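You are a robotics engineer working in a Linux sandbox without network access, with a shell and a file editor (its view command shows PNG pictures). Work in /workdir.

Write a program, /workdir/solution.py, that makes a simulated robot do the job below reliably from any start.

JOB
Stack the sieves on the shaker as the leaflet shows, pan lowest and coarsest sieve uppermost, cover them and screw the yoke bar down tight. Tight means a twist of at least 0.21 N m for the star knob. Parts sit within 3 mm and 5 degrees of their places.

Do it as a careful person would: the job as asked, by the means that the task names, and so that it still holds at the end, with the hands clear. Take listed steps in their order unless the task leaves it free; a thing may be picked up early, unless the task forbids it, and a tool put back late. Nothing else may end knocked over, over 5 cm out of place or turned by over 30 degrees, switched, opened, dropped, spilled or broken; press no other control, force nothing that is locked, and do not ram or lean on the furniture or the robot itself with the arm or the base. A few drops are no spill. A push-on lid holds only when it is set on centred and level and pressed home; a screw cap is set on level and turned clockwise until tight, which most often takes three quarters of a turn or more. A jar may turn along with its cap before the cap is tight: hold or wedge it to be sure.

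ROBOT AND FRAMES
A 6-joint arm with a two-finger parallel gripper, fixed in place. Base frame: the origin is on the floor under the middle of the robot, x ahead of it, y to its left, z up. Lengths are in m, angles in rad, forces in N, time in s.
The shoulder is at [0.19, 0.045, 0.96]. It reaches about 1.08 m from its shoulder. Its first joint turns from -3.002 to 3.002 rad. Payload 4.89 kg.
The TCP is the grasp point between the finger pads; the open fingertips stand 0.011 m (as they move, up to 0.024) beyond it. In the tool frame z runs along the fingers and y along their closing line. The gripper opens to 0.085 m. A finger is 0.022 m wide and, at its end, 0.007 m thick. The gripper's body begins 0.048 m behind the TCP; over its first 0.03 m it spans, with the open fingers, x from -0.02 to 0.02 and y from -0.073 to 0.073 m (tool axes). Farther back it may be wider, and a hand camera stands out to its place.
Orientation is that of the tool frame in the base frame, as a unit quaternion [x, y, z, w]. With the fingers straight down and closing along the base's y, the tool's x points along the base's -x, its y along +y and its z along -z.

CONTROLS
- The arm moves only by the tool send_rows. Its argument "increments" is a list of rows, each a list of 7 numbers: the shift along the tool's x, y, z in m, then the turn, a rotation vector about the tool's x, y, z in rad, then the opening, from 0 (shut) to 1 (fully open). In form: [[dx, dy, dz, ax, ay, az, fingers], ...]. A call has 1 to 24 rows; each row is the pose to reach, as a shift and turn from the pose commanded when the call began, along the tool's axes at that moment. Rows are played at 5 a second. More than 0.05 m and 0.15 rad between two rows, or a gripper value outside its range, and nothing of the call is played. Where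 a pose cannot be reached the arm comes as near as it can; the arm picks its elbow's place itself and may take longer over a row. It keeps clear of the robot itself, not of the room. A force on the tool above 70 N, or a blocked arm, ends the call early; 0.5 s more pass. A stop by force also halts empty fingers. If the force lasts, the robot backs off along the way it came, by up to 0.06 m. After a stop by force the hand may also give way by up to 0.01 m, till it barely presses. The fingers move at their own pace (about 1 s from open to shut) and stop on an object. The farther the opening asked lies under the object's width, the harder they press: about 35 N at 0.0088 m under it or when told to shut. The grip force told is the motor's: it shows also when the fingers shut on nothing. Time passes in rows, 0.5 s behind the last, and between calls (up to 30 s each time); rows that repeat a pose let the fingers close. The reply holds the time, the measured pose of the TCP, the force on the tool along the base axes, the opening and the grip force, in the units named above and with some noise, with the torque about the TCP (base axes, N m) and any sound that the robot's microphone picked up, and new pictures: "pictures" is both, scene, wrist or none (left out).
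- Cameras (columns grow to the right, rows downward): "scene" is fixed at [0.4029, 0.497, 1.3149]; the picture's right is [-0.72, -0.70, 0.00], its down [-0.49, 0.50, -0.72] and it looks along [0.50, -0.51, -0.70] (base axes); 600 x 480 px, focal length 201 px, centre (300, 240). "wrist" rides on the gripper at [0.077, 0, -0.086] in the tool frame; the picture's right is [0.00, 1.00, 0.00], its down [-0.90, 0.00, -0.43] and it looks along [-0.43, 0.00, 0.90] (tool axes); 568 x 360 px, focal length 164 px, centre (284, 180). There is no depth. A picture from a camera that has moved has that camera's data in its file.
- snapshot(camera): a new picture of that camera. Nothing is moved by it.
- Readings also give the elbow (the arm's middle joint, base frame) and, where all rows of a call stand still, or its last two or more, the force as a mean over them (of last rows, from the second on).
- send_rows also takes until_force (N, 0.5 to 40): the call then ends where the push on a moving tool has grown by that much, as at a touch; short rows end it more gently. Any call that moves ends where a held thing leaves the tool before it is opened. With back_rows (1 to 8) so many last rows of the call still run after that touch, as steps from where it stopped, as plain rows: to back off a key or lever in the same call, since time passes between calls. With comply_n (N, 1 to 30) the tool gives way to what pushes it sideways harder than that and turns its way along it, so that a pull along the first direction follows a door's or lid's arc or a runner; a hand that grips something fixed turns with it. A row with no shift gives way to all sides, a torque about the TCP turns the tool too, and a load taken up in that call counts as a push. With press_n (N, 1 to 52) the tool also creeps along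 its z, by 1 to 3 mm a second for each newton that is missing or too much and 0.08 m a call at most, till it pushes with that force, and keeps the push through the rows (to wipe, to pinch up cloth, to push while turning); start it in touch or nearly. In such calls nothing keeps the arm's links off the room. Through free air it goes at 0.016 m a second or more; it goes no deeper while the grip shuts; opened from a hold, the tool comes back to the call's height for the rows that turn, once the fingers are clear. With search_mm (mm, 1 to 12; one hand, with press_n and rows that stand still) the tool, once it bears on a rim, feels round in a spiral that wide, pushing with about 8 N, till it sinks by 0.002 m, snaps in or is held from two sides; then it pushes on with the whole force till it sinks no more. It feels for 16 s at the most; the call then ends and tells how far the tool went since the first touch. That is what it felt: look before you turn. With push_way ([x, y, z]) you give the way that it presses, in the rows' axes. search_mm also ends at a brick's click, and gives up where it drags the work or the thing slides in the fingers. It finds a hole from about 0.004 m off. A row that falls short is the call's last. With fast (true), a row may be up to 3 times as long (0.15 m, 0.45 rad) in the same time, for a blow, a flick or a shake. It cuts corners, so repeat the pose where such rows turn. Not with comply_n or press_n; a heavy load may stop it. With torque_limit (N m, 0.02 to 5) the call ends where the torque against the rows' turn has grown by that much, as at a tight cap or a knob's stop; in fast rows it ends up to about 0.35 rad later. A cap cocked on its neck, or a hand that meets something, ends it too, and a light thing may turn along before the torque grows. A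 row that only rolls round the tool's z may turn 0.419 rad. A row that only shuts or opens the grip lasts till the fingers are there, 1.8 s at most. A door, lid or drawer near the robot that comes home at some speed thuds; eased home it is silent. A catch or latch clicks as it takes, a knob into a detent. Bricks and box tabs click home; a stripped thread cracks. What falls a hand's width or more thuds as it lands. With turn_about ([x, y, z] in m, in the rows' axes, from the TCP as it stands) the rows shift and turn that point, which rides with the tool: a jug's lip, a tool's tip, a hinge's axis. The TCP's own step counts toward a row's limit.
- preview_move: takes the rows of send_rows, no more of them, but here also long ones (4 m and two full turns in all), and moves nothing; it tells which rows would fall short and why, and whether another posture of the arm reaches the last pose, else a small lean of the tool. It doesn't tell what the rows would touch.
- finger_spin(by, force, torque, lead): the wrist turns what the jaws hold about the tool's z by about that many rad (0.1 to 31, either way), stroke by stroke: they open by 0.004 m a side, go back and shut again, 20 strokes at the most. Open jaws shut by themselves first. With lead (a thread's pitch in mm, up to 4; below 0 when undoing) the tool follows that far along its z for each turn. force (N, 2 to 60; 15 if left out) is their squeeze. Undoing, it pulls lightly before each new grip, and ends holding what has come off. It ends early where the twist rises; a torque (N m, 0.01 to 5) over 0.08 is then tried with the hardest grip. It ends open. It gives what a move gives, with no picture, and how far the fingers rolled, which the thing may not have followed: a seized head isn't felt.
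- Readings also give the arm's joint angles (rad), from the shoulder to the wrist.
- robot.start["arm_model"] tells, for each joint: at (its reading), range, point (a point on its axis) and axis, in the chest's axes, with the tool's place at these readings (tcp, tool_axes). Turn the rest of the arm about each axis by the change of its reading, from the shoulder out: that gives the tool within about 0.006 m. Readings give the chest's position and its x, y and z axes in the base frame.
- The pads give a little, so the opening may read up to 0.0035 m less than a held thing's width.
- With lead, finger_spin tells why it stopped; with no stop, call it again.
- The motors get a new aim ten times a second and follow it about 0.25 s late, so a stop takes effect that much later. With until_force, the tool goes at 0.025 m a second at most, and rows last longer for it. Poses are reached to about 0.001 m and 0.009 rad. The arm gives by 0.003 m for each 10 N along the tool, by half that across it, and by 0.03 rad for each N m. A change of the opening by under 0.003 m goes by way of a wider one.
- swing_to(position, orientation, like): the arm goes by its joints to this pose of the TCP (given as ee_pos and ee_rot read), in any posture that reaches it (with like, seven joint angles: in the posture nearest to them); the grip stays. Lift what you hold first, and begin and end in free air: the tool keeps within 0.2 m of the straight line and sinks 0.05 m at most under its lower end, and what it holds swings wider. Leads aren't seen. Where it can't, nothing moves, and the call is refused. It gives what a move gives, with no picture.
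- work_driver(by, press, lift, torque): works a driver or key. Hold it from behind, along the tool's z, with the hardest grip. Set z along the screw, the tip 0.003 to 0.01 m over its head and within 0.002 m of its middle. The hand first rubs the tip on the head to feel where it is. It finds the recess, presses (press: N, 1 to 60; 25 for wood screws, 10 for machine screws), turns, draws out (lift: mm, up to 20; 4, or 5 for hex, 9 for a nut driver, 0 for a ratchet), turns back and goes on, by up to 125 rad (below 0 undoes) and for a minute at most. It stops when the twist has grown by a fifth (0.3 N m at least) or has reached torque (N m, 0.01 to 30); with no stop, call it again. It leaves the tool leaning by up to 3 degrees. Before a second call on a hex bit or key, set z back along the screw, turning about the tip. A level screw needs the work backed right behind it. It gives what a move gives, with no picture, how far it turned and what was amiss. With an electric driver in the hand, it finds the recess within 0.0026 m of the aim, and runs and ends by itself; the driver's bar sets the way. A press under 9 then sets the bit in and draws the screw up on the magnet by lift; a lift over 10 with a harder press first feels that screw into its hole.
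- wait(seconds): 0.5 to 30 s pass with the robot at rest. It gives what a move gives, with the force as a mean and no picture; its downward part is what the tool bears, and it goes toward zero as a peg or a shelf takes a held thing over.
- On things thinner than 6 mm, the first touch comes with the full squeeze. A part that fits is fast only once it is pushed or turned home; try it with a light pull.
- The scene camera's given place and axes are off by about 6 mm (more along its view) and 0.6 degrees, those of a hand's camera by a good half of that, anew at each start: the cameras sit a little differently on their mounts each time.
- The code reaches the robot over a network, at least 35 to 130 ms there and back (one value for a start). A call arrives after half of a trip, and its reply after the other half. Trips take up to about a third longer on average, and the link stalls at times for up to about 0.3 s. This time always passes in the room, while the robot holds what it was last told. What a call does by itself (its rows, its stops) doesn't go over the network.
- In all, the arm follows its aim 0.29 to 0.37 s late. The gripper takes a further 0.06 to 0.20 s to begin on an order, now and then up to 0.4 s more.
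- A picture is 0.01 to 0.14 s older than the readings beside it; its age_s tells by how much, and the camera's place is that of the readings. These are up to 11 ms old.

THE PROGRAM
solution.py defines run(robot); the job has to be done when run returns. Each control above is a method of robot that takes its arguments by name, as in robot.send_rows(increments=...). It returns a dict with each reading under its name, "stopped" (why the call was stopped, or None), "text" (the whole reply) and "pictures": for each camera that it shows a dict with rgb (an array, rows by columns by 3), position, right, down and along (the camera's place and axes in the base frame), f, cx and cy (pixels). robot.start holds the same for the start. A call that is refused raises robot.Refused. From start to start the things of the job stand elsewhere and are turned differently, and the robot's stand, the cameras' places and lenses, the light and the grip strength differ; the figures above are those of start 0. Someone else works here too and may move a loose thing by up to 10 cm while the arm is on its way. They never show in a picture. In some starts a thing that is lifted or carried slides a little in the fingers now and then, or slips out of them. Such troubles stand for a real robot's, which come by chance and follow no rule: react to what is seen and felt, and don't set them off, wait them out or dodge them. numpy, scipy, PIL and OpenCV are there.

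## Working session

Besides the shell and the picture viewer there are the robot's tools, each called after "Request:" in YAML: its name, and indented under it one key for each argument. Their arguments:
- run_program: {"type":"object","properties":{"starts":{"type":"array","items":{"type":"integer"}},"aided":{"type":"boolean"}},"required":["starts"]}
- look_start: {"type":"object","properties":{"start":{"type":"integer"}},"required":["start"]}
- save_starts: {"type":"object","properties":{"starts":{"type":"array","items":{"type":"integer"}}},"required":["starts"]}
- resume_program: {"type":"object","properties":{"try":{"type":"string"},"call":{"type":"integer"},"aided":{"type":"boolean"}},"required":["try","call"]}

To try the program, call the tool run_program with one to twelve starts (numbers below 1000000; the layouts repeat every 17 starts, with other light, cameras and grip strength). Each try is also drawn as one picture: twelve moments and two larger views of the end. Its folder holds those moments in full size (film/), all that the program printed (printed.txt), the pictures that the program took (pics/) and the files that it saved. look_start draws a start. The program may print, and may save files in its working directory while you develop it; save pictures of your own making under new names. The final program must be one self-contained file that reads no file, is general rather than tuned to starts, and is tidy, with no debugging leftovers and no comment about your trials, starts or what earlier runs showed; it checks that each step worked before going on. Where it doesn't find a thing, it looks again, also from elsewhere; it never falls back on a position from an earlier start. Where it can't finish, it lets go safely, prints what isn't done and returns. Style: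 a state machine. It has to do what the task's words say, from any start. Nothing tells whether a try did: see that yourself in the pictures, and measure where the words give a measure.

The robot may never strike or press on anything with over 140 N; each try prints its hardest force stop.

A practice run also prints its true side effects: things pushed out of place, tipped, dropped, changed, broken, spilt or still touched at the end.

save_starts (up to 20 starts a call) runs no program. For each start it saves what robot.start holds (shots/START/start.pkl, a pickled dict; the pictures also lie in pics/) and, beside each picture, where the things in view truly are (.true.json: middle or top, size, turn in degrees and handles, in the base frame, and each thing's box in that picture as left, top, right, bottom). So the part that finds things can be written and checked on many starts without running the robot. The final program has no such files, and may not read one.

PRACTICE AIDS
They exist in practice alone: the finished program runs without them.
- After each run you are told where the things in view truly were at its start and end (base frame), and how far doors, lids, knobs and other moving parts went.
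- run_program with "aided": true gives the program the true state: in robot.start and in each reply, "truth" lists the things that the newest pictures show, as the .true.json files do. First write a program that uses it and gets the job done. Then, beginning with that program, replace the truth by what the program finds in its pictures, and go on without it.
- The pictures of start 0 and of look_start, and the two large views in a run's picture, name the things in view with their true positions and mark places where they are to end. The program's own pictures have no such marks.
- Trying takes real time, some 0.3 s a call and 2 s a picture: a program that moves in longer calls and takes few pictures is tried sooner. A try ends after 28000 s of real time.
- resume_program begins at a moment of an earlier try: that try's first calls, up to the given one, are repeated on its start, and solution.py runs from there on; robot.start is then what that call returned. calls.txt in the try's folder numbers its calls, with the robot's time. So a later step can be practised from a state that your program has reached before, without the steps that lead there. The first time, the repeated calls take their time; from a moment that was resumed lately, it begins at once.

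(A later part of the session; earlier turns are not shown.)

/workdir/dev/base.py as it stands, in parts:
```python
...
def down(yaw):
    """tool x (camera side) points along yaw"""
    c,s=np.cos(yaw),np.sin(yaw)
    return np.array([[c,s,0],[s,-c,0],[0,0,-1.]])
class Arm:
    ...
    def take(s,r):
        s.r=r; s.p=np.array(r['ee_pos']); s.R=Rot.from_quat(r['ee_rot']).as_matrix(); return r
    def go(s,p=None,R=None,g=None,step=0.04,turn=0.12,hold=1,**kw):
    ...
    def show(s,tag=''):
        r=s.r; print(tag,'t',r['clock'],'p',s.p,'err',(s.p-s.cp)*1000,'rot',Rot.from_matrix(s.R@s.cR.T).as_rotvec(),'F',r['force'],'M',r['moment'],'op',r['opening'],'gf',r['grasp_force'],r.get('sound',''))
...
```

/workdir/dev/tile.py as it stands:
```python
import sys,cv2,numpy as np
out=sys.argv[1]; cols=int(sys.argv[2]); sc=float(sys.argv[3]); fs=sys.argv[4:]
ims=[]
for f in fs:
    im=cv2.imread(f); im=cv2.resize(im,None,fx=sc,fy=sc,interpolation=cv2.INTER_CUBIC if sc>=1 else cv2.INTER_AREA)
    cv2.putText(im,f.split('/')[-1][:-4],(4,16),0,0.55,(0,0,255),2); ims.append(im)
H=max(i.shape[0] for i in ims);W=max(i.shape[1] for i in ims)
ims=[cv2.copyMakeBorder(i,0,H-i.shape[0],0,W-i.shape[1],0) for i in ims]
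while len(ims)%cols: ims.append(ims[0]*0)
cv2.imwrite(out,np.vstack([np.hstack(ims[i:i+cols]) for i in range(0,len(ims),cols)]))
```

View /workdir/viz/a.png

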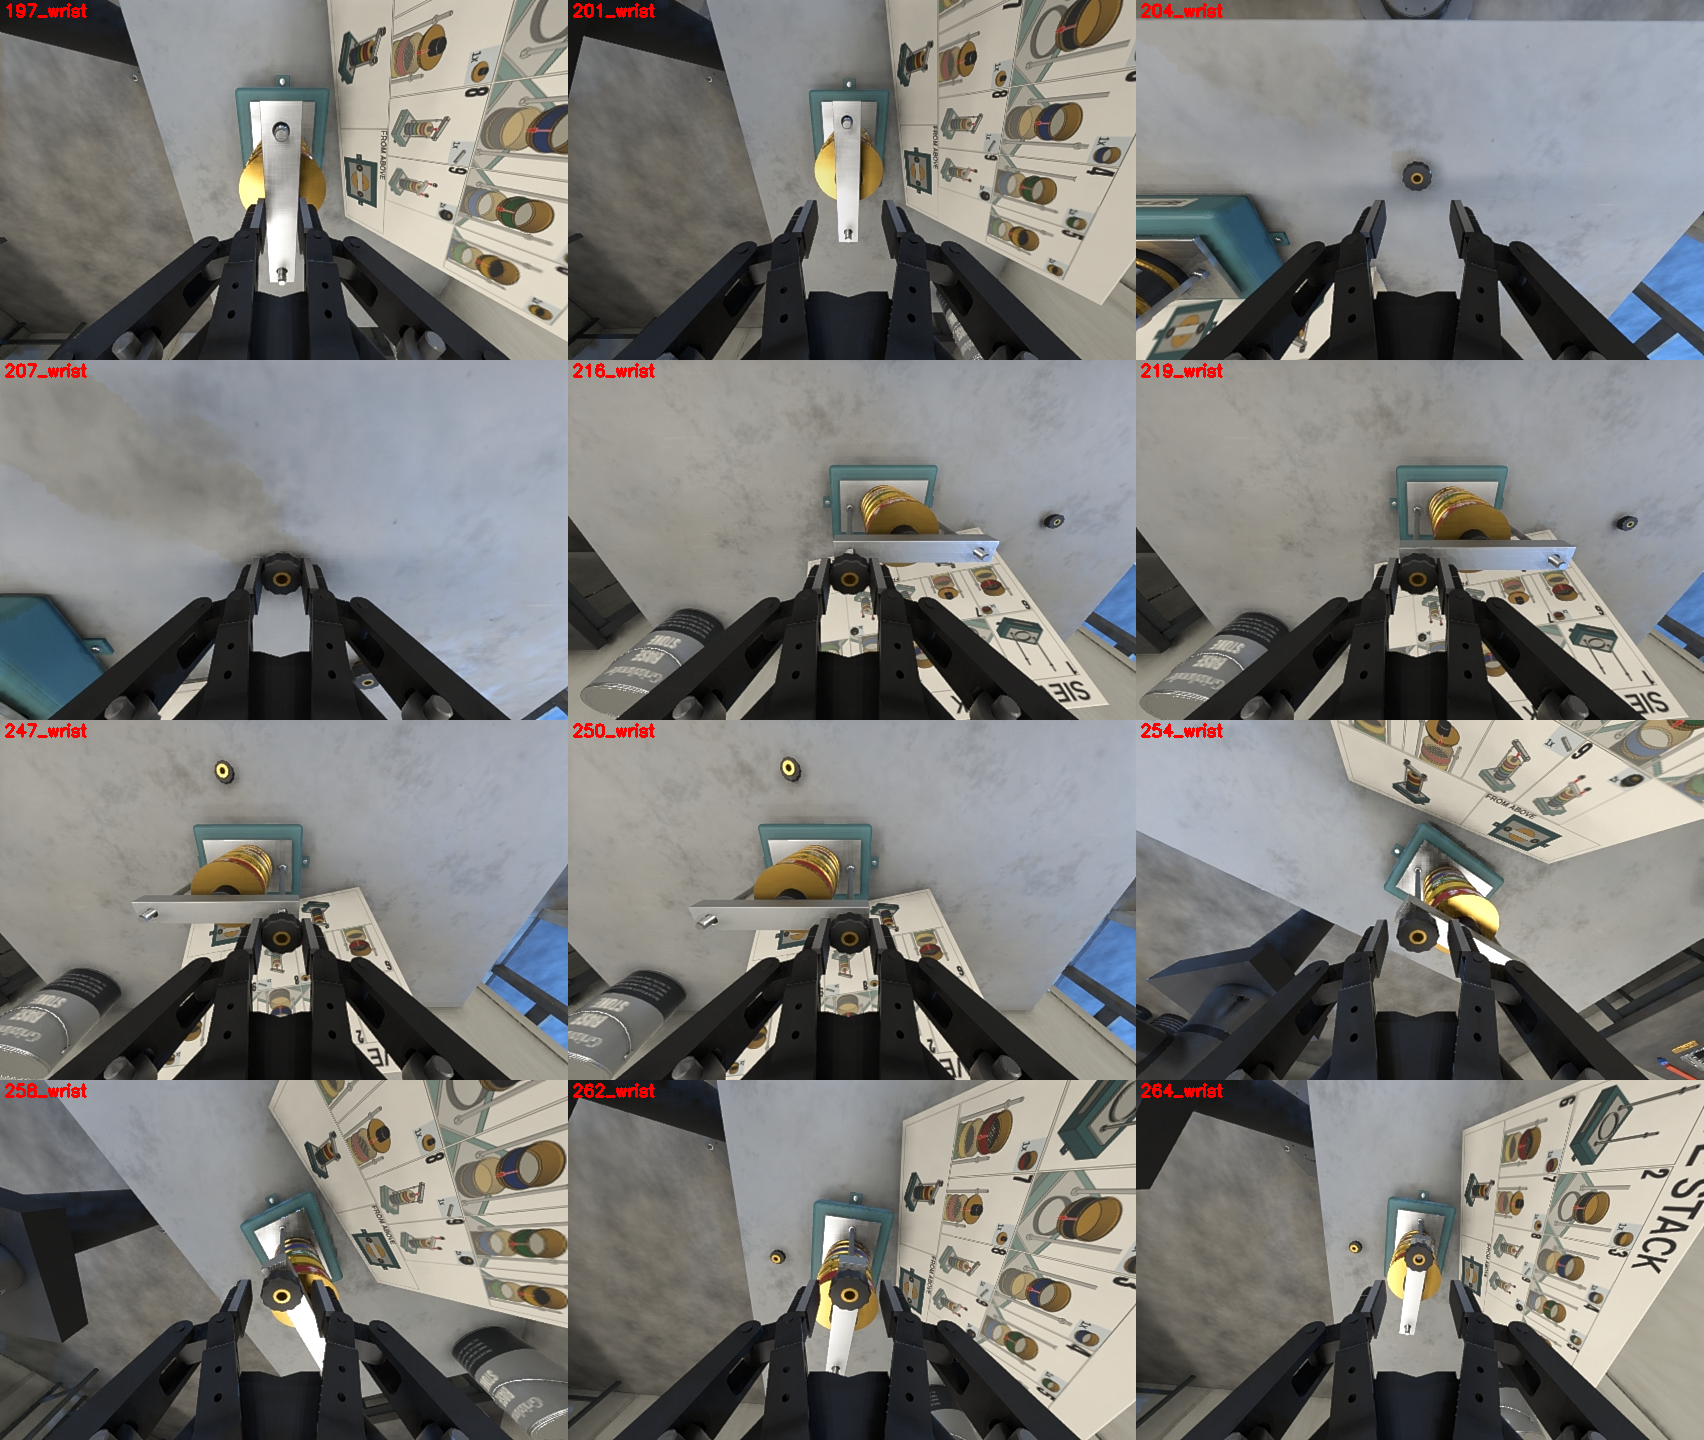

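```bash
cd /workdir; mkdir -p src
cat > src/10_head.py <<'E'
"""Stack the sieves on the shaker, cover them and screw the yoke bar down."""
from dataclasses import dataclass, field

import cv2
import numpy as np
from scipy.ndimage import gaussian_filter1d, map_coordinates
from scipy.optimize import least_squares
from scipy.spatial.transform import Rotation

UP = np.array([0.0, 0.0, 1.0])

# The workplace, in metres.
BENCH_Z = 0.74
HOUSING = (0.200, 0.150)
HOUSING_Z = BENCH_Z + 0.045
PLATE = (0.160, 0.100)
PLATE_Z = BENCH_Z + 0.054
RING_RADIUS = 0.0396
RING_Z = PLATE_Z + 0.003
ROD_OFFSET = 0.062
ROD_TOP = BENCH_Z + 0.238
TRAVEL_Z = BENCH_Z + 0.31

# The hand.
FULL_OPENING = 0.085
CAMERA_PLACE = np.array([0.077, 0.0, -0.086])


def unit(angle):
    return np.array([np.cos(angle), np.sin(angle), 0.0])


def wrap(angle):
    return (angle + np.pi) % (2 * np.pi) - np.pi


def rotation(vector):
    return Rotation.from_rotvec(vector).as_matrix()


def rotation_vector(matrix):
    return Rotation.from_matrix(matrix).as_rotvec()


def at_height(point, z):
    return np.array([point[0], point[1], z])


def hand_down(yaw, lean=(0.0, 0.0, 0.0)):
    """Tool axes with the fingers down, the camera side towards yaw, leant by a rotation vector."""
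    c, s = np.cos(yaw), np.sin(yaw)
    return rotation(lean) @ np.array([[c, s, 0.0], [s, -c, 0.0], [0.0, 0.0, -1.0]])


def lean_of(axis):
    """The rotation vector that takes the vertical to the given upward axis."""
    normal = np.cross(UP, axis)
    size = np.linalg.norm(normal)
    return normal * (np.arctan2(size, axis[2]) / size if size > 1e-9 else 1.0)


def yaw_and_lean(axes):
    """The inverse of hand_down."""
    lean = lean_of(-axes[:, 2])
    side = rotation(-lean) @ axes[:, 0]
    return np.arctan2(side[1], side[0]), lean


E
cat > dev/survey0.py <<'E'
def run(robot):
    a=Arm(robot)
    a.go([0.52,0,1.2],down(np.pi),g=1,hold=3,pictures='both')
    p=a.r['pictures']['wrist']
    S,front=coarse(p)
    print('shaker',S,np.degrees(front))
    back=-unit(front); right=np.cross(back,[0,0,1])
    def clamp(p):
        d=p[:2]-[0.06,0]; r=np.linalg.norm(d); p[:2]=np.array([0.06,0])+d*min(1,0.82/r); return p
    for u in (0.4,0.2,-0.2,-0.4):
        R=down(front); p=S+right*u-back*0.05-R[:,0]*0.077; p[2]=1.05
        a.go(clamp(p),R,hold=3,pictures='wrist')
    bearing=np.arctan2(S[1],S[0]-0.06)-0.2
    for k,(d,t) in enumerate(((-150,0),(-90,-15),(-30,15),(30,-20),(90,15),(150,0))):
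        az=bearing+np.pi+np.radians(d)
        R=down(az); R=Rot.from_rotvec(R[:,1]*np.radians(t)).as_matrix()@R
        p=S-R[:,0]*0.04; p[2]=1.05
        a.go(p,R,hold=3,pictures='wrist'); a.show()
        print([t for t in a.r['truth'] if t['name']=='leaflet'])
    print('TRUTH',a.take(robot.snapshot(camera='scene')).get('truth'))
def coarse(p):
    rgb=p['rgb'].astype(np.float32); res=0.004
    xs=np.arange(0.2,1.1,res); ys=np.arange(-0.7,0.7,res)
    X=np.stack(np.broadcast_arrays(xs[None,:],ys[:,None],0.785),-1)-p['position']
    z=X@p['along']; u=(p['cx']+p['f']*(X@p['right'])/z).astype(np.float32); v=(p['cy']+p['f']*(X@p['down'])/z).astype(np.float32)
    o=cv2.remap(rgb,u,v,cv2.INTER_LINEAR)
    med=np.median(rgb[:200,150:420].reshape(-1,3),0); o=o/med
    t=np.clip((np.minimum(o[...,1],o[...,2]*1.1)-o[...,0])/(o.sum(2)/3+0.15),0,0.3)*(o[...,2]<o[...,1]*1.3)
    best=(-1,)
    g=np.arange(-36,37)*res
    for yaw in np.radians(np.arange(0,180,3)):
        a=abs(g[None,:]*np.cos(yaw)+g[:,None]*np.sin(yaw)); b=abs(-g[None,:]*np.sin(yaw)+g[:,None]*np.cos(yaw))
        inner=(a<0.08)&(b<0.05); frame=(a<0.1)&(b<0.075)&~inner; out=(a<0.12)&(b<0.095)&~frame
        k=frame/frame.sum()-out/out.sum()
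        s=cv2.filter2D(t.astype(np.float32),-1,k.astype(np.float32)); i=np.unravel_index(s.argmax(),s.shape)
        if s[i]>best[0]: best=(s[i],np.array([xs[i[1]],ys[i[0]],0]),yaw)
    print('score',best[0]); front=best[2]+np.pi/2
    if unit(front)@best[1]>0: front+=np.pi
    return best[1],front%(2*np.pi)
E
cat dev/base.py dev/survey0.py > solution.py
```

```text
(no output)
```

Request:
run_program:
  starts: [0,2,3,4,5,6,7,8,9,10,11,12]
  aided: true

```text
start 0: the program crashed; ended at 26 s after 13 calls; force stops 0; side effects: none; picture: runs/009_start0/film.png
truly, at the start (base frame, m): catch pan middle [1.007, -0.261, 0.757], turned -133.0 degrees; dust sieve middle [0.507, 0.257, 0.757], turned -138.0 degrees; sand sieve middle [0.621, -0.176, 0.757], turned -120.0 degrees; grit sieve middle [0.572, 0.362, 0.757], turned -165.0 degrees; gravel sieve middle [0.869, -0.379, 0.757], turned -61.0 degrees; sieve cover middle [0.539, -0.06, 0.755], turned -42.0 degrees; yoke bar middle [0.796, -0.15, 0.748], turned 73.0 degrees; star knob middle [0.471, 0.165, 0.749], turned -11.0 degrees; star knob middle [0.357, 0.161, 0.749], turned 127.0 degrees
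truly, at the end (base frame, m): catch pan middle [1.007, -0.261, 0.757], turned -133.0 degrees; dust sieve middle [0.507, 0.257, 0.757], turned -138.0 degrees; sand sieve middle [0.621, -0.176, 0.757], turned -120.0 degrees; grit sieve middle [0.572, 0.362, 0.757], turned -165.0 degrees; sieve cover middle [0.539, -0.06, 0.755], turned -42.0 degrees; yoke bar middle [0.796, -0.15, 0.748], turned 73.0 degrees; star knob middle [0.471, 0.165, 0.749], turned -11.0 degrees; star knob middle [0.357, 0.161, 0.749], turned 127.0 degrees; leaflet middle [0.887, 0.129, 0.873], turned -45.0 degrees
score 0.17999324
shaker [0.664 0.032 0.   ] 225.0
 t 20.6 p [0.5804 0.0812 1.051 ] err [-46.4021  63.9078   1.    ] rot [ 0.0036  0.0027 -0.5588] F [0.5, 0.3, -0.1] M [-0.03, 0.01, 0.0] op 0.085 gf 0.1 
[{'name': 'leaflet', 'centre': [0.887, 0.129, 0.873], 'size': [0.42, 0.193, 0.265], 'yaw': -45.0, 'tilt': 0, 'foot_top_z': [0.74, 1.005]}]
 t 21.6 p [0.5811 0.0821 1.051 ] err [-77.2381  88.3199   1.    ] rot [ 0.1614 -0.2448 -1.5945] F [0.0, 0.3, -0.2] M [-0.03, 0.0, -0.03] op 0.085 gf 0.0 
[{'name': 'leaflet', 'centre': [0.887, 0.129, 0.873], 'size': [0.42, 0.193, 0.265], 'yaw': -45.0, 'tilt': 0, 'foot_top_z': [0.74, 1.005]}]
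 t 22.5 p [0.581  0.082  1.0509] err [-113.2685   74.0133    0.9   ] rot [-0.3289  0.1376 -2.6344] F [-0.1, -0.5, -0.5] M [0.05, -0.01, 0.0] op 0.085 gf 0.1 
[{'name': 'leaflet', 'centre': [0.887, 0.129, 0.873], 'size': [0.42, 0.193, 0.265], 'yaw': -45.0, 'tilt': 0, 'foot_top_z': [0.74, 1.005]}]
 t 23.5 p [0.5812 0.0829 1.0512] err [-117.7545   37.0792    1.2   ] rot [-0.4684 -0.0374  2.56  ] F [-0.4, 0.3, 0.5] M [0.01, 0.01, 0.0] op 0.085 gf 0.0 
[{'name': 'leaflet', 'centre': [0.887, 0.129, 0.873], 'size': [0.42, 0.193, 0.265], 'yaw': -45.0, 'tilt': 0, 'foot_top_z': [0.74, 1.005]}]
 t 24.5 p [0.5811 0.0829 1.0512] err [-88.5619  12.6801   1.2   ] rot [0.229  0.1763 1.535 ] F [-0.9, -0.3, 0.9] M [-0.02, -0.03, -0.01] op 0.085 gf 0.0 
[{'name': 'leaflet', 'centre': [0.887, 0.129, 0.873], 'size': [0.42, 0.193, 0.265], 'yaw': -45.0, 'tilt': 0, 'foot_top_z': [0.74, 1.005]}]
 t 25.4 p [0.5818 0.0835 1.0511] err [-50.8637  26.6396   1.1   ] rot [-0.0076  0.0027  0.4984] F [-0.4, 0.4, 0.0] M [-0.02, -0.02, -0.01] op 0.085 gf 0.0 
[{'name': 'leaflet', 'centre': [0.887, 0.129, 0.873], 'size': [0.42, 0.193, 0.265], 'yaw': -45.0, 'tilt': 0, 'foot_top_z': [0.74, 1.005]}]
Traceback (most recent call last):
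  File "solution.py", line 78, in run
    print('TRUTH',a.take(robot.snapshot(camera='scene')).get('truth'))
                  ~~~~~~^^^^^^^^^^^^^^^^^^^^^^^^^^^^^^^^
  File "solution.py", line 14, in take
    s.r=r; s.p=np.array(r['ee_pos']); s.R=Rot.from_quat(r['ee_rot']).as_matrix(); return r
                        ~^^^^^^^^^^
KeyError: 'ee_pos'

start 2: the program crashed; ended at 25 s after 13 calls; force stops 0; side effects: none; picture: runs/009_start2/film.png
truly, at the start (base frame, m): catch pan middle [0.743, -0.264, 0.757], turned -56.0 degrees; dust sieve middle [0.622, 0.295, 0.757], turned 105.0 degrees; sand sieve middle [0.865, -0.049, 0.757], turned 39.0 degrees; grit sieve middle [0.398, 0.374, 0.757], turned -59.0 degrees; gravel sieve middle [0.682, -0.139, 0.757], turned -133.0 degrees; sieve cover middle [0.535, -0.063, 0.755], turned 25.0 degrees; yoke bar middle [0.952, -0.156, 0.748], turned -124.0 degrees; star knob middle [0.526, 0.201, 0.749], turned 24.0 degrees; star knob middle [0.484, 0.292, 0.749], turned -5.0 degrees
truly, at the end (base frame, m): catch pan middle [0.743, -0.264, 0.757], turned -56.0 degrees; dust sieve middle [0.622, 0.295, 0.757], turned 105.0 degrees; sand sieve middle [0.865, -0.049, 0.757], turned 39.0 degrees; grit sieve middle [0.398, 0.374, 0.757], turned -59.0 degrees; gravel sieve middle [0.682, -0.139, 0.757], turned -133.0 degrees; sieve cover middle [0.535, -0.063, 0.755], turned 25.0 degrees; yoke bar middle [0.952, -0.156, 0.748], turned -124.0 degrees; star knob middle [0.526, 0.201, 0.749], turned 24.0 degrees; star knob middle [0.484, 0.292, 0.749], turned -5.0 degrees; leaflet middle [0.857, 0.311, 0.873], turned -47.0 degrees
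score 0.19468483
shaker [0.636 0.068 0.   ] 225.0
 t 20.3 p [0.5553 0.1147 1.0497] err [-44.5289  63.7778  -0.3   ] rot [-0.      0.     -0.5632] F [0.3, -0.6, -0.3] M [0.01, 0.01, 0.01] op 0.0851 gf 0.0 
[{'name': 'leaflet', 'centre': [0.857, 0.311, 0.873], 'size': [0.42, 0.193, 0.265], 'yaw': -47.0, 'tilt': 0, 'foot_top_z': [0.74, 1.005]}]
 t 21.2 p [0.556  0.1154 1.0498] err [-76.8165  85.9057  -0.2   ] rot [ 0.1755 -0.2344 -1.5888] F [-0.3, 0.7, -0.7] M [-0.01, 0.0, -0.02] op 0.0851 gf 0.0 
[{'name': 'leaflet', 'centre': [0.857, 0.311, 0.873], 'size': [0.42, 0.193, 0.265], 'yaw': -47.0, 'tilt': 0, 'foot_top_z': [0.74, 1.005]}]
 t 22.1 p [0.5555 0.1163 1.0498] err [-112.2551   70.3098   -0.2   ] rot [-0.3365  0.1095 -2.6317] F [-0.2, 1.0, 0.0] M [-0.01, 0.0, 0.0] op 0.0851 gf 0.1 
[{'name': 'leaflet', 'centre': [0.857, 0.311, 0.873], 'size': [0.42, 0.193, 0.265], 'yaw': -47.0, 'tilt': 0, 'foot_top_z': [0.74, 1.005]}]
 t 23.0 p [0.5563 0.117  1.0495] err [-113.6897   32.9522   -0.5   ] rot [-0.4655 -0.0607  2.5544] F [0.4, -0.5, -0.8] M [-0.01, 0.02, 0.0] op 0.0851 gf 0.0 
[{'name': 'leaflet', 'centre': [0.857, 0.311, 0.873], 'size': [0.42, 0.193, 0.265], 'yaw': -47.0, 'tilt': 0, 'foot_top_z': [0.74, 1.005]}]
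 t 23.9 p [0.5556 0.1177 1.0498] err [-83.5835  11.1943  -0.2   ] rot [0.2131 0.1917 1.5282] F [-0.2, 0.5, 0.9] M [-0.02, 0.0, 0.01] op 0.0851 gf 0.1 
[{'name': 'leaflet', 'centre': [0.857, 0.311, 0.873], 'size': [0.42, 0.193, 0.265], 'yaw': -47.0, 'tilt': 0, 'foot_top_z': [0.74, 1.005]}]
 t 24.9 p [0.5564 0.1182 1.0497] err [-46.7247  27.4138  -0.3   ] rot [-0.0116  0.0036  0.5021] F [0.1, -0.1, -0.3] M [0.0, 0.0, -0.02] op 0.0851 gf 0.0 
[{'name': 'leaflet', 'centre': [0.857, 0.311, 0.873], 'size': [0.42, 0.193, 0.265], 'yaw': -47.0, 'tilt': 0, 'foot_top_z': [0.74, 1.005]}]
Traceback (most recent call last):
  File "solution.py", line 78, in run
    print('TRUTH',a.take(robot.snapshot(camera='scene')).get('truth'))
                  ~~~~~~^^^^^^^^^^^^^^^^^^^^^^^^^^^^^^^^
  File "solution.py", line 14, in take
    s.r=r; s.p=np.array(r['ee_pos']); s.R=Rot.from_quat(r['ee_rot']).as_matrix(); return r
                        ~^^^^^^^^^^
KeyError: 'ee_pos'

start 3: the program crashed; ended at 25 s after 13 calls; force stops 0; side effects: none; picture: runs/009_start3/film.png
truly, at the start (base frame, m): catch pan middle [0.887, -0.302, 0.757], turned 2.0 degrees; dust sieve middle [0.354, 0.224, 0.757], turned 50.0 degrees; sand sieve middle [0.772, -0.111, 0.757], turned 170.0 degrees; grit sieve middle [0.416, 0.346, 0.757], turned 110.0 degrees; gravel sieve middle [0.606, -0.042, 0.757], turned 67.0 degrees; sieve cover middle [0.471, 0.073, 0.755], turned 62.0 degrees; yoke bar middle [0.817, 0.151, 0.748], turned -51.0 degrees; star knob middle [0.591, 0.321, 0.749], turned -80.0 degrees; star knob middle [0.514, 0.381, 0.749], turned -108.0 degrees
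truly, at the end (base frame, m): catch pan middle [0.887, -0.302, 0.757], turned 2.0 degrees; dust sieve middle [0.354, 0.224, 0.757], turned 50.0 degrees; sand sieve middle [0.772, -0.111, 0.757], turned 170.0 degrees; grit sieve middle [0.416, 0.346, 0.757], turned 110.0 degrees; gravel sieve middle [0.606, -0.042, 0.757], turned 67.0 degrees; sieve cover middle [0.471, 0.073, 0.755], turned 62.0 degrees; yoke bar middle [0.817, 0.151, 0.748], turned -51.0 degrees; star knob middle [0.591, 0.321, 0.749], turned -80.0 degrees; star knob middle [0.514, 0.381, 0.749], turned -108.0 degrees; leaflet middle [0.893, 0.322, 0.873], turned -43.0 degrees
score 0.1726507
shaker [0.664 0.1   0.   ] 225.0
 t 20.5 p [0.5856 0.1427 1.0496] err [-43.063   61.4429  -0.4   ] rot [-0.0005  0.002  -0.5477] F [0.2, 0.1, -0.1] M [0.0, 0.02, 0.0] op 0.0854 gf 0.1 
[{'name': 'leaflet', 'centre': [0.893, 0.322, 0.873], 'size': [0.42, 0.193, 0.265], 'yaw': -43.0, 'tilt': 0, 'foot_top_z': [0.74, 1.005]}]
 t 21.4 p [0.5864 0.1435 1.0494] err [-76.2122  82.1121  -0.6   ] rot [ 0.1926 -0.2223 -1.5859] F [-0.7, 0.2, -0.8] M [0.01, -0.02, 0.02] op 0.0854 gf 0.0 
[{'name': 'leaflet', 'centre': [0.893, 0.322, 0.873], 'size': [0.42, 0.193, 0.265], 'yaw': -43.0, 'tilt': 0, 'foot_top_z': [0.74, 1.005]}]
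 t 22.3 p [0.5859 0.1444 1.0494] err [-110.8452   64.9079   -0.6   ] rot [-0.3373  0.0971 -2.6259] F [0.4, -0.3, 0.0] M [-0.01, -0.03, 0.0] op 0.0854 gf 0.0 
[{'name': 'leaflet', 'centre': [0.893, 0.322, 0.873], 'size': [0.42, 0.193, 0.265], 'yaw': -43.0, 'tilt': 0, 'foot_top_z': [0.74, 1.005]}]
 t 23.3 p [0.5864 0.1451 1.0492] err [-110.8059   27.4875   -0.8   ] rot [-0.4556 -0.0815  2.5712] F [0.3, 0.4, 0.2] M [0.01, -0.03, 0.01] op 0.0854 gf 0.1 
[{'name': 'leaflet', 'centre': [0.893, 0.322, 0.873], 'size': [0.42, 0.193, 0.265], 'yaw': -43.0, 'tilt': 0, 'foot_top_z': [0.74, 1.005]}]
 t 24.2 p [0.586  0.1458 1.0494] err [-79.3878   7.1879  -0.6   ] rot [0.2063 0.21   1.5429] F [0.0, -0.8, -0.9] M [-0.06, 0.0, -0.03] op 0.0854 gf 0.0 
[{'name': 'leaflet', 'centre': [0.893, 0.322, 0.873], 'size': [0.42, 0.193, 0.265], 'yaw': -43.0, 'tilt': 0, 'foot_top_z': [0.74, 1.005]}]
 t 25.1 p [0.5861 0.1457 1.0494] err [-43.9997  24.4687  -0.6   ] rot [-0.0125  0.0078  0.5075] F [-0.4, -0.1, -0.2] M [0.02, 0.01, 0.03] op 0.0854 gf 0.1 
[{'name': 'leaflet', 'centre': [0.893, 0.322, 0.873], 'size': [0.42, 0.193, 0.265], 'yaw': -43.0, 'tilt': 0, 'foot_top_z': [0.74, 1.005]}]
Traceback (most recent call last):
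  File "solution.py", line 78, in run
    print('TRUTH',a.take(robot.snapshot(camera='scene')).get('truth'))
                  ~~~~~~^^^^^^^^^^^^^^^^^^^^^^^^^^^^^^^^
  File "solution.py", line 14, in take
    s.r=r; s.p=np.array(r['ee_pos']); s.R=Rot.from_quat(r['ee_rot']).as_matrix(); return r
                        ~^^^^^^^^^^
KeyError: 'ee_pos'

start 4: the program crashed; ended at 25 s after 13 calls; force stops 0; side effects: none; picture: runs/009_start4/film.png
truly, at the start (base frame, m): catch pan middle [1.031, -0.079, 0.757], turned -95.0 degrees; dust sieve middle [0.528, 0.287, 0.757], turned 158.0 degrees; sand sieve middle [0.547, -0.018, 0.757], turned 96.0 degrees; grit sieve middle [0.309, 0.259, 0.757], turned -156.0 degrees; gravel sieve middle [0.689, -0.085, 0.757], turned 112.0 degrees; sieve cover middle [0.421, 0.124, 0.755], turned 6.0 degrees; yoke bar middle [0.854, -0.082, 0.748], turned 47.0 degrees; star knob middle [0.422, 0.46, 0.749], turned 80.0 degrees; star knob middle [0.397, 0.398, 0.749], turned -26.0 degrees
truly, at the end (base frame, m): catch pan middle [1.031, -0.079, 0.757], turned -95.0 degrees; dust sieve middle [0.528, 0.287, 0.757], turned 158.0 degrees; sand sieve middle [0.547, -0.018, 0.757], turned 96.0 degrees; grit sieve middle [0.309, 0.259, 0.757], turned -156.0 degrees; gravel sieve middle [0.689, -0.085, 0.757], turned 112.0 degrees; sieve cover middle [0.421, 0.124, 0.755], turned 6.0 degrees; yoke bar middle [0.854, -0.082, 0.748], turned 47.0 degrees; star knob middle [0.422, 0.46, 0.749], turned 80.0 degrees; star knob middle [0.397, 0.398, 0.749], turned -26.0 degrees; leaflet middle [0.877, 0.257, 0.873], turned -54.0 degrees
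score 0.18701078
shaker [0.632 0.132 0.   ] 225.0
 t 20.4 p [0.5549 0.1734 1.0494] err [-43.0073  62.321   -0.6   ] rot [ 0.      0.     -0.5504] F [0.6, -0.4, 0.2] M [-0.01, -0.02, -0.04] op 0.0852 gf 0.0 
[{'name': 'leaflet', 'centre': [0.877, 0.257, 0.873], 'size': [0.42, 0.193, 0.265], 'yaw': -54.0, 'tilt': 0, 'foot_top_z': [0.74, 1.005]}]
 t 21.3 p [0.5545 0.1744 1.0496] err [-78.5353  81.0232  -0.4   ] rot [ 0.206  -0.2129 -1.5862] F [-0.4, -0.3, 0.9] M [0.01, 0.02, 0.0] op 0.0852 gf 0.1 
[{'name': 'leaflet', 'centre': [0.877, 0.257, 0.873], 'size': [0.42, 0.193, 0.265], 'yaw': -54.0, 'tilt': 0, 'foot_top_z': [0.74, 1.005]}]
 t 22.2 p [0.5545 0.1745 1.0496] err [-111.4663   60.915    -0.4   ] rot [-0.3431  0.0758 -2.6267] F [-0.4, -0.1, 0.3] M [0.01, -0.02, 0.01] op 0.0852 gf 0.1 
[{'name': 'leaflet', 'centre': [0.877, 0.257, 0.873], 'size': [0.42, 0.193, 0.265], 'yaw': -54.0, 'tilt': 0, 'foot_top_z': [0.74, 1.005]}]
 t 23.1 p [0.5554 0.1757 1.0496] err [-108.6366   24.0406   -0.4   ] rot [-0.4507 -0.1126  2.5679] F [0.8, 0.0, -0.5] M [0.03, 0.01, -0.01] op 0.0852 gf 0.0 
[{'name': 'leaflet', 'centre': [0.877, 0.257, 0.873], 'size': [0.42, 0.193, 0.265], 'yaw': -54.0, 'tilt': 0, 'foot_top_z': [0.74, 1.005]}]
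 t 23.9 p [0.555  0.1758 1.0492] err [-75.9647   5.1768  -0.8   ] rot [0.1855 0.2178 1.5425] F [0.2, 0.6, -0.8] M [0.0, 0.0, 0.03] op 0.0852 gf 0.0 
[{'name': 'leaflet', 'centre': [0.877, 0.257, 0.873], 'size': [0.42, 0.193, 0.265], 'yaw': -54.0, 'tilt': 0, 'foot_top_z': [0.74, 1.005]}]
 t 24.8 p [0.555  0.1757 1.0492] err [-41.8355  24.6354  -0.8   ] rot [-0.0167  0.0001  0.5068] F [0.4, -0.3, 0.5] M [0.01, 0.01, 0.01] op 0.0852 gf 0.0 
[{'name': 'leaflet', 'centre': [0.877, 0.257, 0.873], 'size': [0.42, 0.193, 0.265], 'yaw': -54.0, 'tilt': 0, 'foot_top_z': [0.74, 1.005]}]
Traceback (most recent call last):
  File "solution.py", line 78, in run
    print('TRUTH',a.take(robot.snapshot(camera='scene')).get('truth'))
                  ~~~~~~^^^^^^^^^^^^^^^^^^^^^^^^^^^^^^^^
  File "solution.py", line 14, in take
    s.r=r; s.p=np.array(r['ee_pos']); s.R=Rot.from_quat(r['ee_rot']).as_matrix(); return r
                        ~^^^^^^^^^^
KeyError: 'ee_pos'

start 5: the program crashed; ended at 24 s after 13 calls; force stops 0; side effects: none; picture: runs/009_start5/film.png
truly, at the start (base frame, m): catch pan middle [0.566, -0.085, 0.757], turned 139.0 degrees; dust sieve middle [0.219, 0.315, 0.757], turned -146.0 degrees; sand sieve middle [0.718, 0.103, 0.757], turned 54.0 degrees; grit sieve middle [0.353, 0.114, 0.757], turned 5.0 degrees; gravel sieve middle [0.456, -0.003, 0.757], turned 52.0 degrees; sieve cover middle [0.338, 0.442, 0.755], turned -32.0 degrees; yoke bar middle [0.796, -0.093, 0.748], turned -72.0 degrees; star knob middle [0.526, 0.346, 0.749], turned 76.0 degrees; star knob middle [0.472, 0.457, 0.749], turned -124.0 degrees
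truly, at the end (base frame, m): catch pan middle [0.566, -0.085, 0.757], turned 139.0 degrees; dust sieve middle [0.219, 0.315, 0.757], turned -146.0 degrees; sand sieve middle [0.718, 0.103, 0.757], turned 54.0 degrees; grit sieve middle [0.353, 0.114, 0.757], turned 5.0 degrees; gravel sieve middle [0.456, -0.003, 0.757], turned 52.0 degrees; sieve cover middle [0.338, 0.442, 0.755], turned -32.0 degrees; yoke bar middle [0.796, -0.093, 0.748], turned -72.0 degrees; star knob middle [0.526, 0.346, 0.749], turned 76.0 degrees; star knob middle [0.472, 0.457, 0.749], turned -124.0 degrees; leaflet middle [0.804, 0.377, 0.873], turned -33.0 degrees
score 0.17817312
shaker [0.524 0.176 0.   ] 225.0
 t 19.4 p [0.449  0.2129 1.0502] err [-44.0522  62.2423   0.2   ] rot [-0.0064 -0.0001 -0.576 ] F [0.7, -0.9, 0.8] M [0.01, 0.03, -0.02] op 0.0851 gf 0.1 
[{'name': 'leaflet', 'centre': [0.804, 0.377, 0.873], 'size': [0.42, 0.193, 0.265], 'yaw': -33.0, 'tilt': 0, 'foot_top_z': [0.74, 1.005]}]
 t 20.3 p [0.449  0.2129 1.0503] err [-81.2526  75.0277   0.3   ] rot [ 0.2276 -0.1794 -1.6045] F [-0.6, -0.2, 0.4] M [0.0, -0.01, 0.0] op 0.0851 gf 0.0 
[{'name': 'leaflet', 'centre': [0.804, 0.377, 0.873], 'size': [0.42, 0.193, 0.265], 'yaw': -33.0, 'tilt': 0, 'foot_top_z': [0.74, 1.005]}]
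 t 21.2 p [0.4488 0.2144 1.0504] err [-111.3459   52.049     0.4   ] rot [-0.3597  0.0359 -2.6429] F [0.6, 0.1, 0.1] M [0.04, -0.02, -0.03] op 0.0851 gf 0.1 
[{'name': 'leaflet', 'centre': [0.804, 0.377, 0.873], 'size': [0.42, 0.193, 0.265], 'yaw': -33.0, 'tilt': 0, 'foot_top_z': [0.74, 1.005]}]
 t 22.1 p [0.4488 0.2144 1.0504] err [-104.2814   14.586     0.4   ] rot [-0.4296 -0.1743  2.5414] F [0.5, -0.7, 0.1] M [0.01, 0.0, 0.04] op 0.0851 gf 0.1 
[{'name': 'leaflet', 'centre': [0.804, 0.377, 0.873], 'size': [0.42, 0.193, 0.265], 'yaw': -33.0, 'tilt': 0, 'foot_top_z': [0.74, 1.005]}]
 t 22.9 p [0.449  0.2152 1.0503] err [-68.7474   1.0723   0.3   ] rot [0.1601 0.234  1.5258] F [0.4, 0.1, 0.5] M [-0.01, -0.03, -0.01] op 0.0851 gf 0.0 
[{'name': 'leaflet', 'centre': [0.804, 0.377, 0.873], 'size': [0.42, 0.193, 0.265], 'yaw': -33.0, 'tilt': 0, 'foot_top_z': [0.74, 1.005]}]
 t 23.8 p [0.449  0.2152 1.0502] err [-37.579   25.0696   0.2   ] rot [-0.011  -0.0041  0.4891] F [-0.2, -0.6, 0.3] M [0.0, -0.04, 0.02] op 0.0851 gf 0.0 
[{'name': 'leaflet', 'centre': [0.804, 0.377, 0.873], 'size': [0.42, 0.193, 0.265], 'yaw': -33.0, 'tilt': 0, 'foot_top_z': [0.74, 1.005]}]
Traceback (most recent call last):
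  File "solution.py", line 78, in run
    print('TRUTH',a.take(robot.snapshot(camera='scene')).get('truth'))
                  ~~~~~~^^^^^^^^^^^^^^^^^^^^^^^^^^^^^^^^
  File "solution.py", line 14, in take
    s.r=r; s.p=np.array(r['ee_pos']); s.R=Rot.from_quat(r['ee_rot']).as_matrix(); return r
                        ~^^^^^^^^^^
KeyError: 'ee_pos'

start 6: the program crashed; ended at 24 s after 13 calls; force stops 0; side effects: none; picture: runs/009_start6/film.png
truly, at the start (base frame, m): catch pan middle [0.802, -0.16, 0.757], turned 93.0 degrees; dust sieve middle [0.381, 0.296, 0.757], turned -27.0 degrees; sand sieve middle [0.738, -0.027, 0.757], turned 59.0 degrees; grit sieve middle [0.219, 0.341, 0.757], turned -24.0 degrees; gravel sieve middle [0.509, -0.04, 0.757], turned 75.0 degrees; sieve cover middle [0.321, 0.519, 0.755], turned -47.0 degrees; yoke bar middle [0.866, 0.032, 0.748], turned -37.0 degrees; star knob middle [0.266, 0.186, 0.749], turned 10.0 degrees; star knob middle [0.358, 0.085, 0.749], turned -69.0 degrees
truly, at the end (base frame, m): catch pan middle [0.802, -0.16, 0.757], turned 93.0 degrees; dust sieve middle [0.381, 0.296, 0.757], turned -27.0 degrees; sand sieve middle [0.738, -0.027, 0.757], turned 59.0 degrees; grit sieve middle [0.219, 0.341, 0.757], turned -24.0 degrees; gravel sieve middle [0.509, -0.04, 0.757], turned 75.0 degrees; sieve cover middle [0.321, 0.519, 0.755], turned -47.0 degrees; yoke bar middle [0.866, 0.032, 0.748], turned -37.0 degrees; star knob middle [0.266, 0.186, 0.749], turned 10.0 degrees; star knob middle [0.358, 0.085, 0.749], turned -69.0 degrees; leaflet middle [0.82, 0.363, 0.873], turned -53.0 degrees
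score 0.19219804
shaker [0.56  0.136 0.   ] 225.0
 t 19.8 p [0.4816 0.177  1.0499] err [-45.144  63.227  -0.1  ] rot [-0.0064  0.0002 -0.5712] F [0.0, 0.0, -1.3] M [-0.02, -0.03, 0.02] op 0.0854 gf 0.1 
[{'name': 'leaflet', 'centre': [0.82, 0.363, 0.873], 'size': [0.42, 0.193, 0.265], 'yaw': -53.0, 'tilt': 0, 'foot_top_z': [0.74, 1.005]}]
 t 20.7 p [0.4819 0.1781 1.0499] err [-80.6318  80.654   -0.1   ] rot [ 0.2097 -0.2003 -1.5997] F [0.1, -0.1, 0.5] M [0.02, 0.03, -0.01] op 0.0854 gf 0.0 
[{'name': 'leaflet', 'centre': [0.82, 0.363, 0.873], 'size': [0.42, 0.193, 0.265], 'yaw': -53.0, 'tilt': 0, 'foot_top_z': [0.74, 1.005]}]
 t 21.6 p [0.4818 0.1781 1.0499] err [-112.8546   59.1844   -0.1   ] rot [-0.3539  0.0694 -2.6381] F [-0.4, 0.4, 1.2] M [0.03, 0.01, -0.01] op 0.0854 gf 0.2 
[{'name': 'leaflet', 'centre': [0.82, 0.363, 0.873], 'size': [0.42, 0.193, 0.265], 'yaw': -53.0, 'tilt': 0, 'foot_top_z': [0.74, 1.005]}]
 t 22.4 p [0.482  0.1792 1.0498] err [-109.2504   22.3135   -0.2   ] rot [-0.4483 -0.123   2.5475] F [-0.5, -0.3, 1.2] M [-0.01, -0.02, 0.01] op 0.0854 gf 0.1 
[{'name': 'leaflet', 'centre': [0.82, 0.363, 0.873], 'size': [0.42, 0.193, 0.265], 'yaw': -53.0, 'tilt': 0, 'foot_top_z': [0.74, 1.005]}]
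 t 23.3 p [0.4818 0.1792 1.0498] err [-75.6682   4.646   -0.2   ] rot [0.1768 0.2217 1.5279] F [0.4, 0.3, -1.2] M [-0.01, -0.04, 0.02] op 0.0854 gf 0.0 
[{'name': 'leaflet', 'centre': [0.82, 0.363, 0.873], 'size': [0.42, 0.193, 0.265], 'yaw': -53.0, 'tilt': 0, 'foot_top_z': [0.74, 1.005]}]
 t 24.2 p [0.4821 0.18   1.0497] err [-42.0229  26.3129  -0.3   ] rot [-0.0167 -0.0003  0.49  ] F [0.2, 0.1, -0.1] M [0.01, 0.0, 0.0] op 0.0854 gf 0.1 
[{'name': 'leaflet', 'centre': [0.82, 0.363, 0.873], 'size': [0.42, 0.193, 0.265], 'yaw': -53.0, 'tilt': 0, 'foot_top_z': [0.74, 1.005]}]
Traceback (most recent call last):
  File "solution.py", line 78, in run
    print('TRUTH',a.take(robot.snapshot(camera='scene')).get('truth'))
                  ~~~~~~^^^^^^^^^^^^^^^^^^^^^^^^^^^^^^^^
  File "solution.py", line 14, in take
    s.r=r; s.p=np.array(r['ee_pos']); s.R=Rot.from_quat(r['ee_rot']).as_matrix(); return r
                        ~^^^^^^^^^^
KeyError: 'ee_pos'

start 7: the program crashed; ended at 26 s after 13 calls; force stops 0; side effects: none; picture: runs/009_start7/film.png
truly, at the start (base frame, m): catch pan middle [0.848, -0.201, 0.757], turned 41.0 degrees; dust sieve middle [0.507, 0.343, 0.757], turned -42.0 degrees; sand sieve middle [0.863, -0.018, 0.757], turned 47.0 degrees; grit sieve middle [0.33, 0.271, 0.757], turned -53.0 degrees; gravel sieve middle [0.744, -0.095, 0.757], turned 100.0 degrees; sieve cover middle [0.47, 0.212, 0.755], turned -54.0 degrees; yoke bar middle [1.0, -0.094, 0.748], turned -142.0 degrees; star knob middle [0.562, 0.148, 0.749], turned 29.0 degrees; star knob middle [0.411, 0.424, 0.749], turned -90.0 degrees
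truly, at the end (base frame, m): catch pan middle [0.848, -0.201, 0.757], turned 41.0 degrees; dust sieve middle [0.507, 0.343, 0.757], turned -42.0 degrees; sand sieve middle [0.863, -0.018, 0.757], turned 47.0 degrees; grit sieve middle [0.33, 0.271, 0.757], turned -53.0 degrees; gravel sieve middle [0.744, -0.095, 0.757], turned 100.0 degrees; sieve cover middle [0.47, 0.212, 0.755], turned -54.0 degrees; yoke bar middle [1.0, -0.094, 0.748], turned -142.0 degrees; star knob middle [0.562, 0.148, 0.749], turned 29.0 degrees; star knob middle [0.411, 0.424, 0.749], turned -90.0 degrees; leaflet middle [0.834, 0.445, 0.873], turned -45.0 degrees
score 0.18342623
shaker [0.696 0.132 0.   ] 225.0
 t 21.1 p [0.6188 0.1734 1.05  ] err [-42.6522  61.5606   0.    ] rot [-0.0059 -0.0016 -0.5402] F [0.7, -0.1, 0.6] M [0.01, -0.02, -0.02] op 0.0856 gf 0.0 
[{'name': 'leaflet', 'centre': [0.834, 0.445, 0.873], 'size': [0.42, 0.193, 0.265], 'yaw': -45.0, 'tilt': 0, 'foot_top_z': [0.74, 1.005]}]
 t 22.0 p [0.6188 0.1734 1.05  ] err [-77.3793  80.0366   0.    ] rot [ 0.2005 -0.2114 -1.5767] F [0.5, 1.1, 0.4] M [-0.03, -0.02, -0.01] op 0.0856 gf 0.1 
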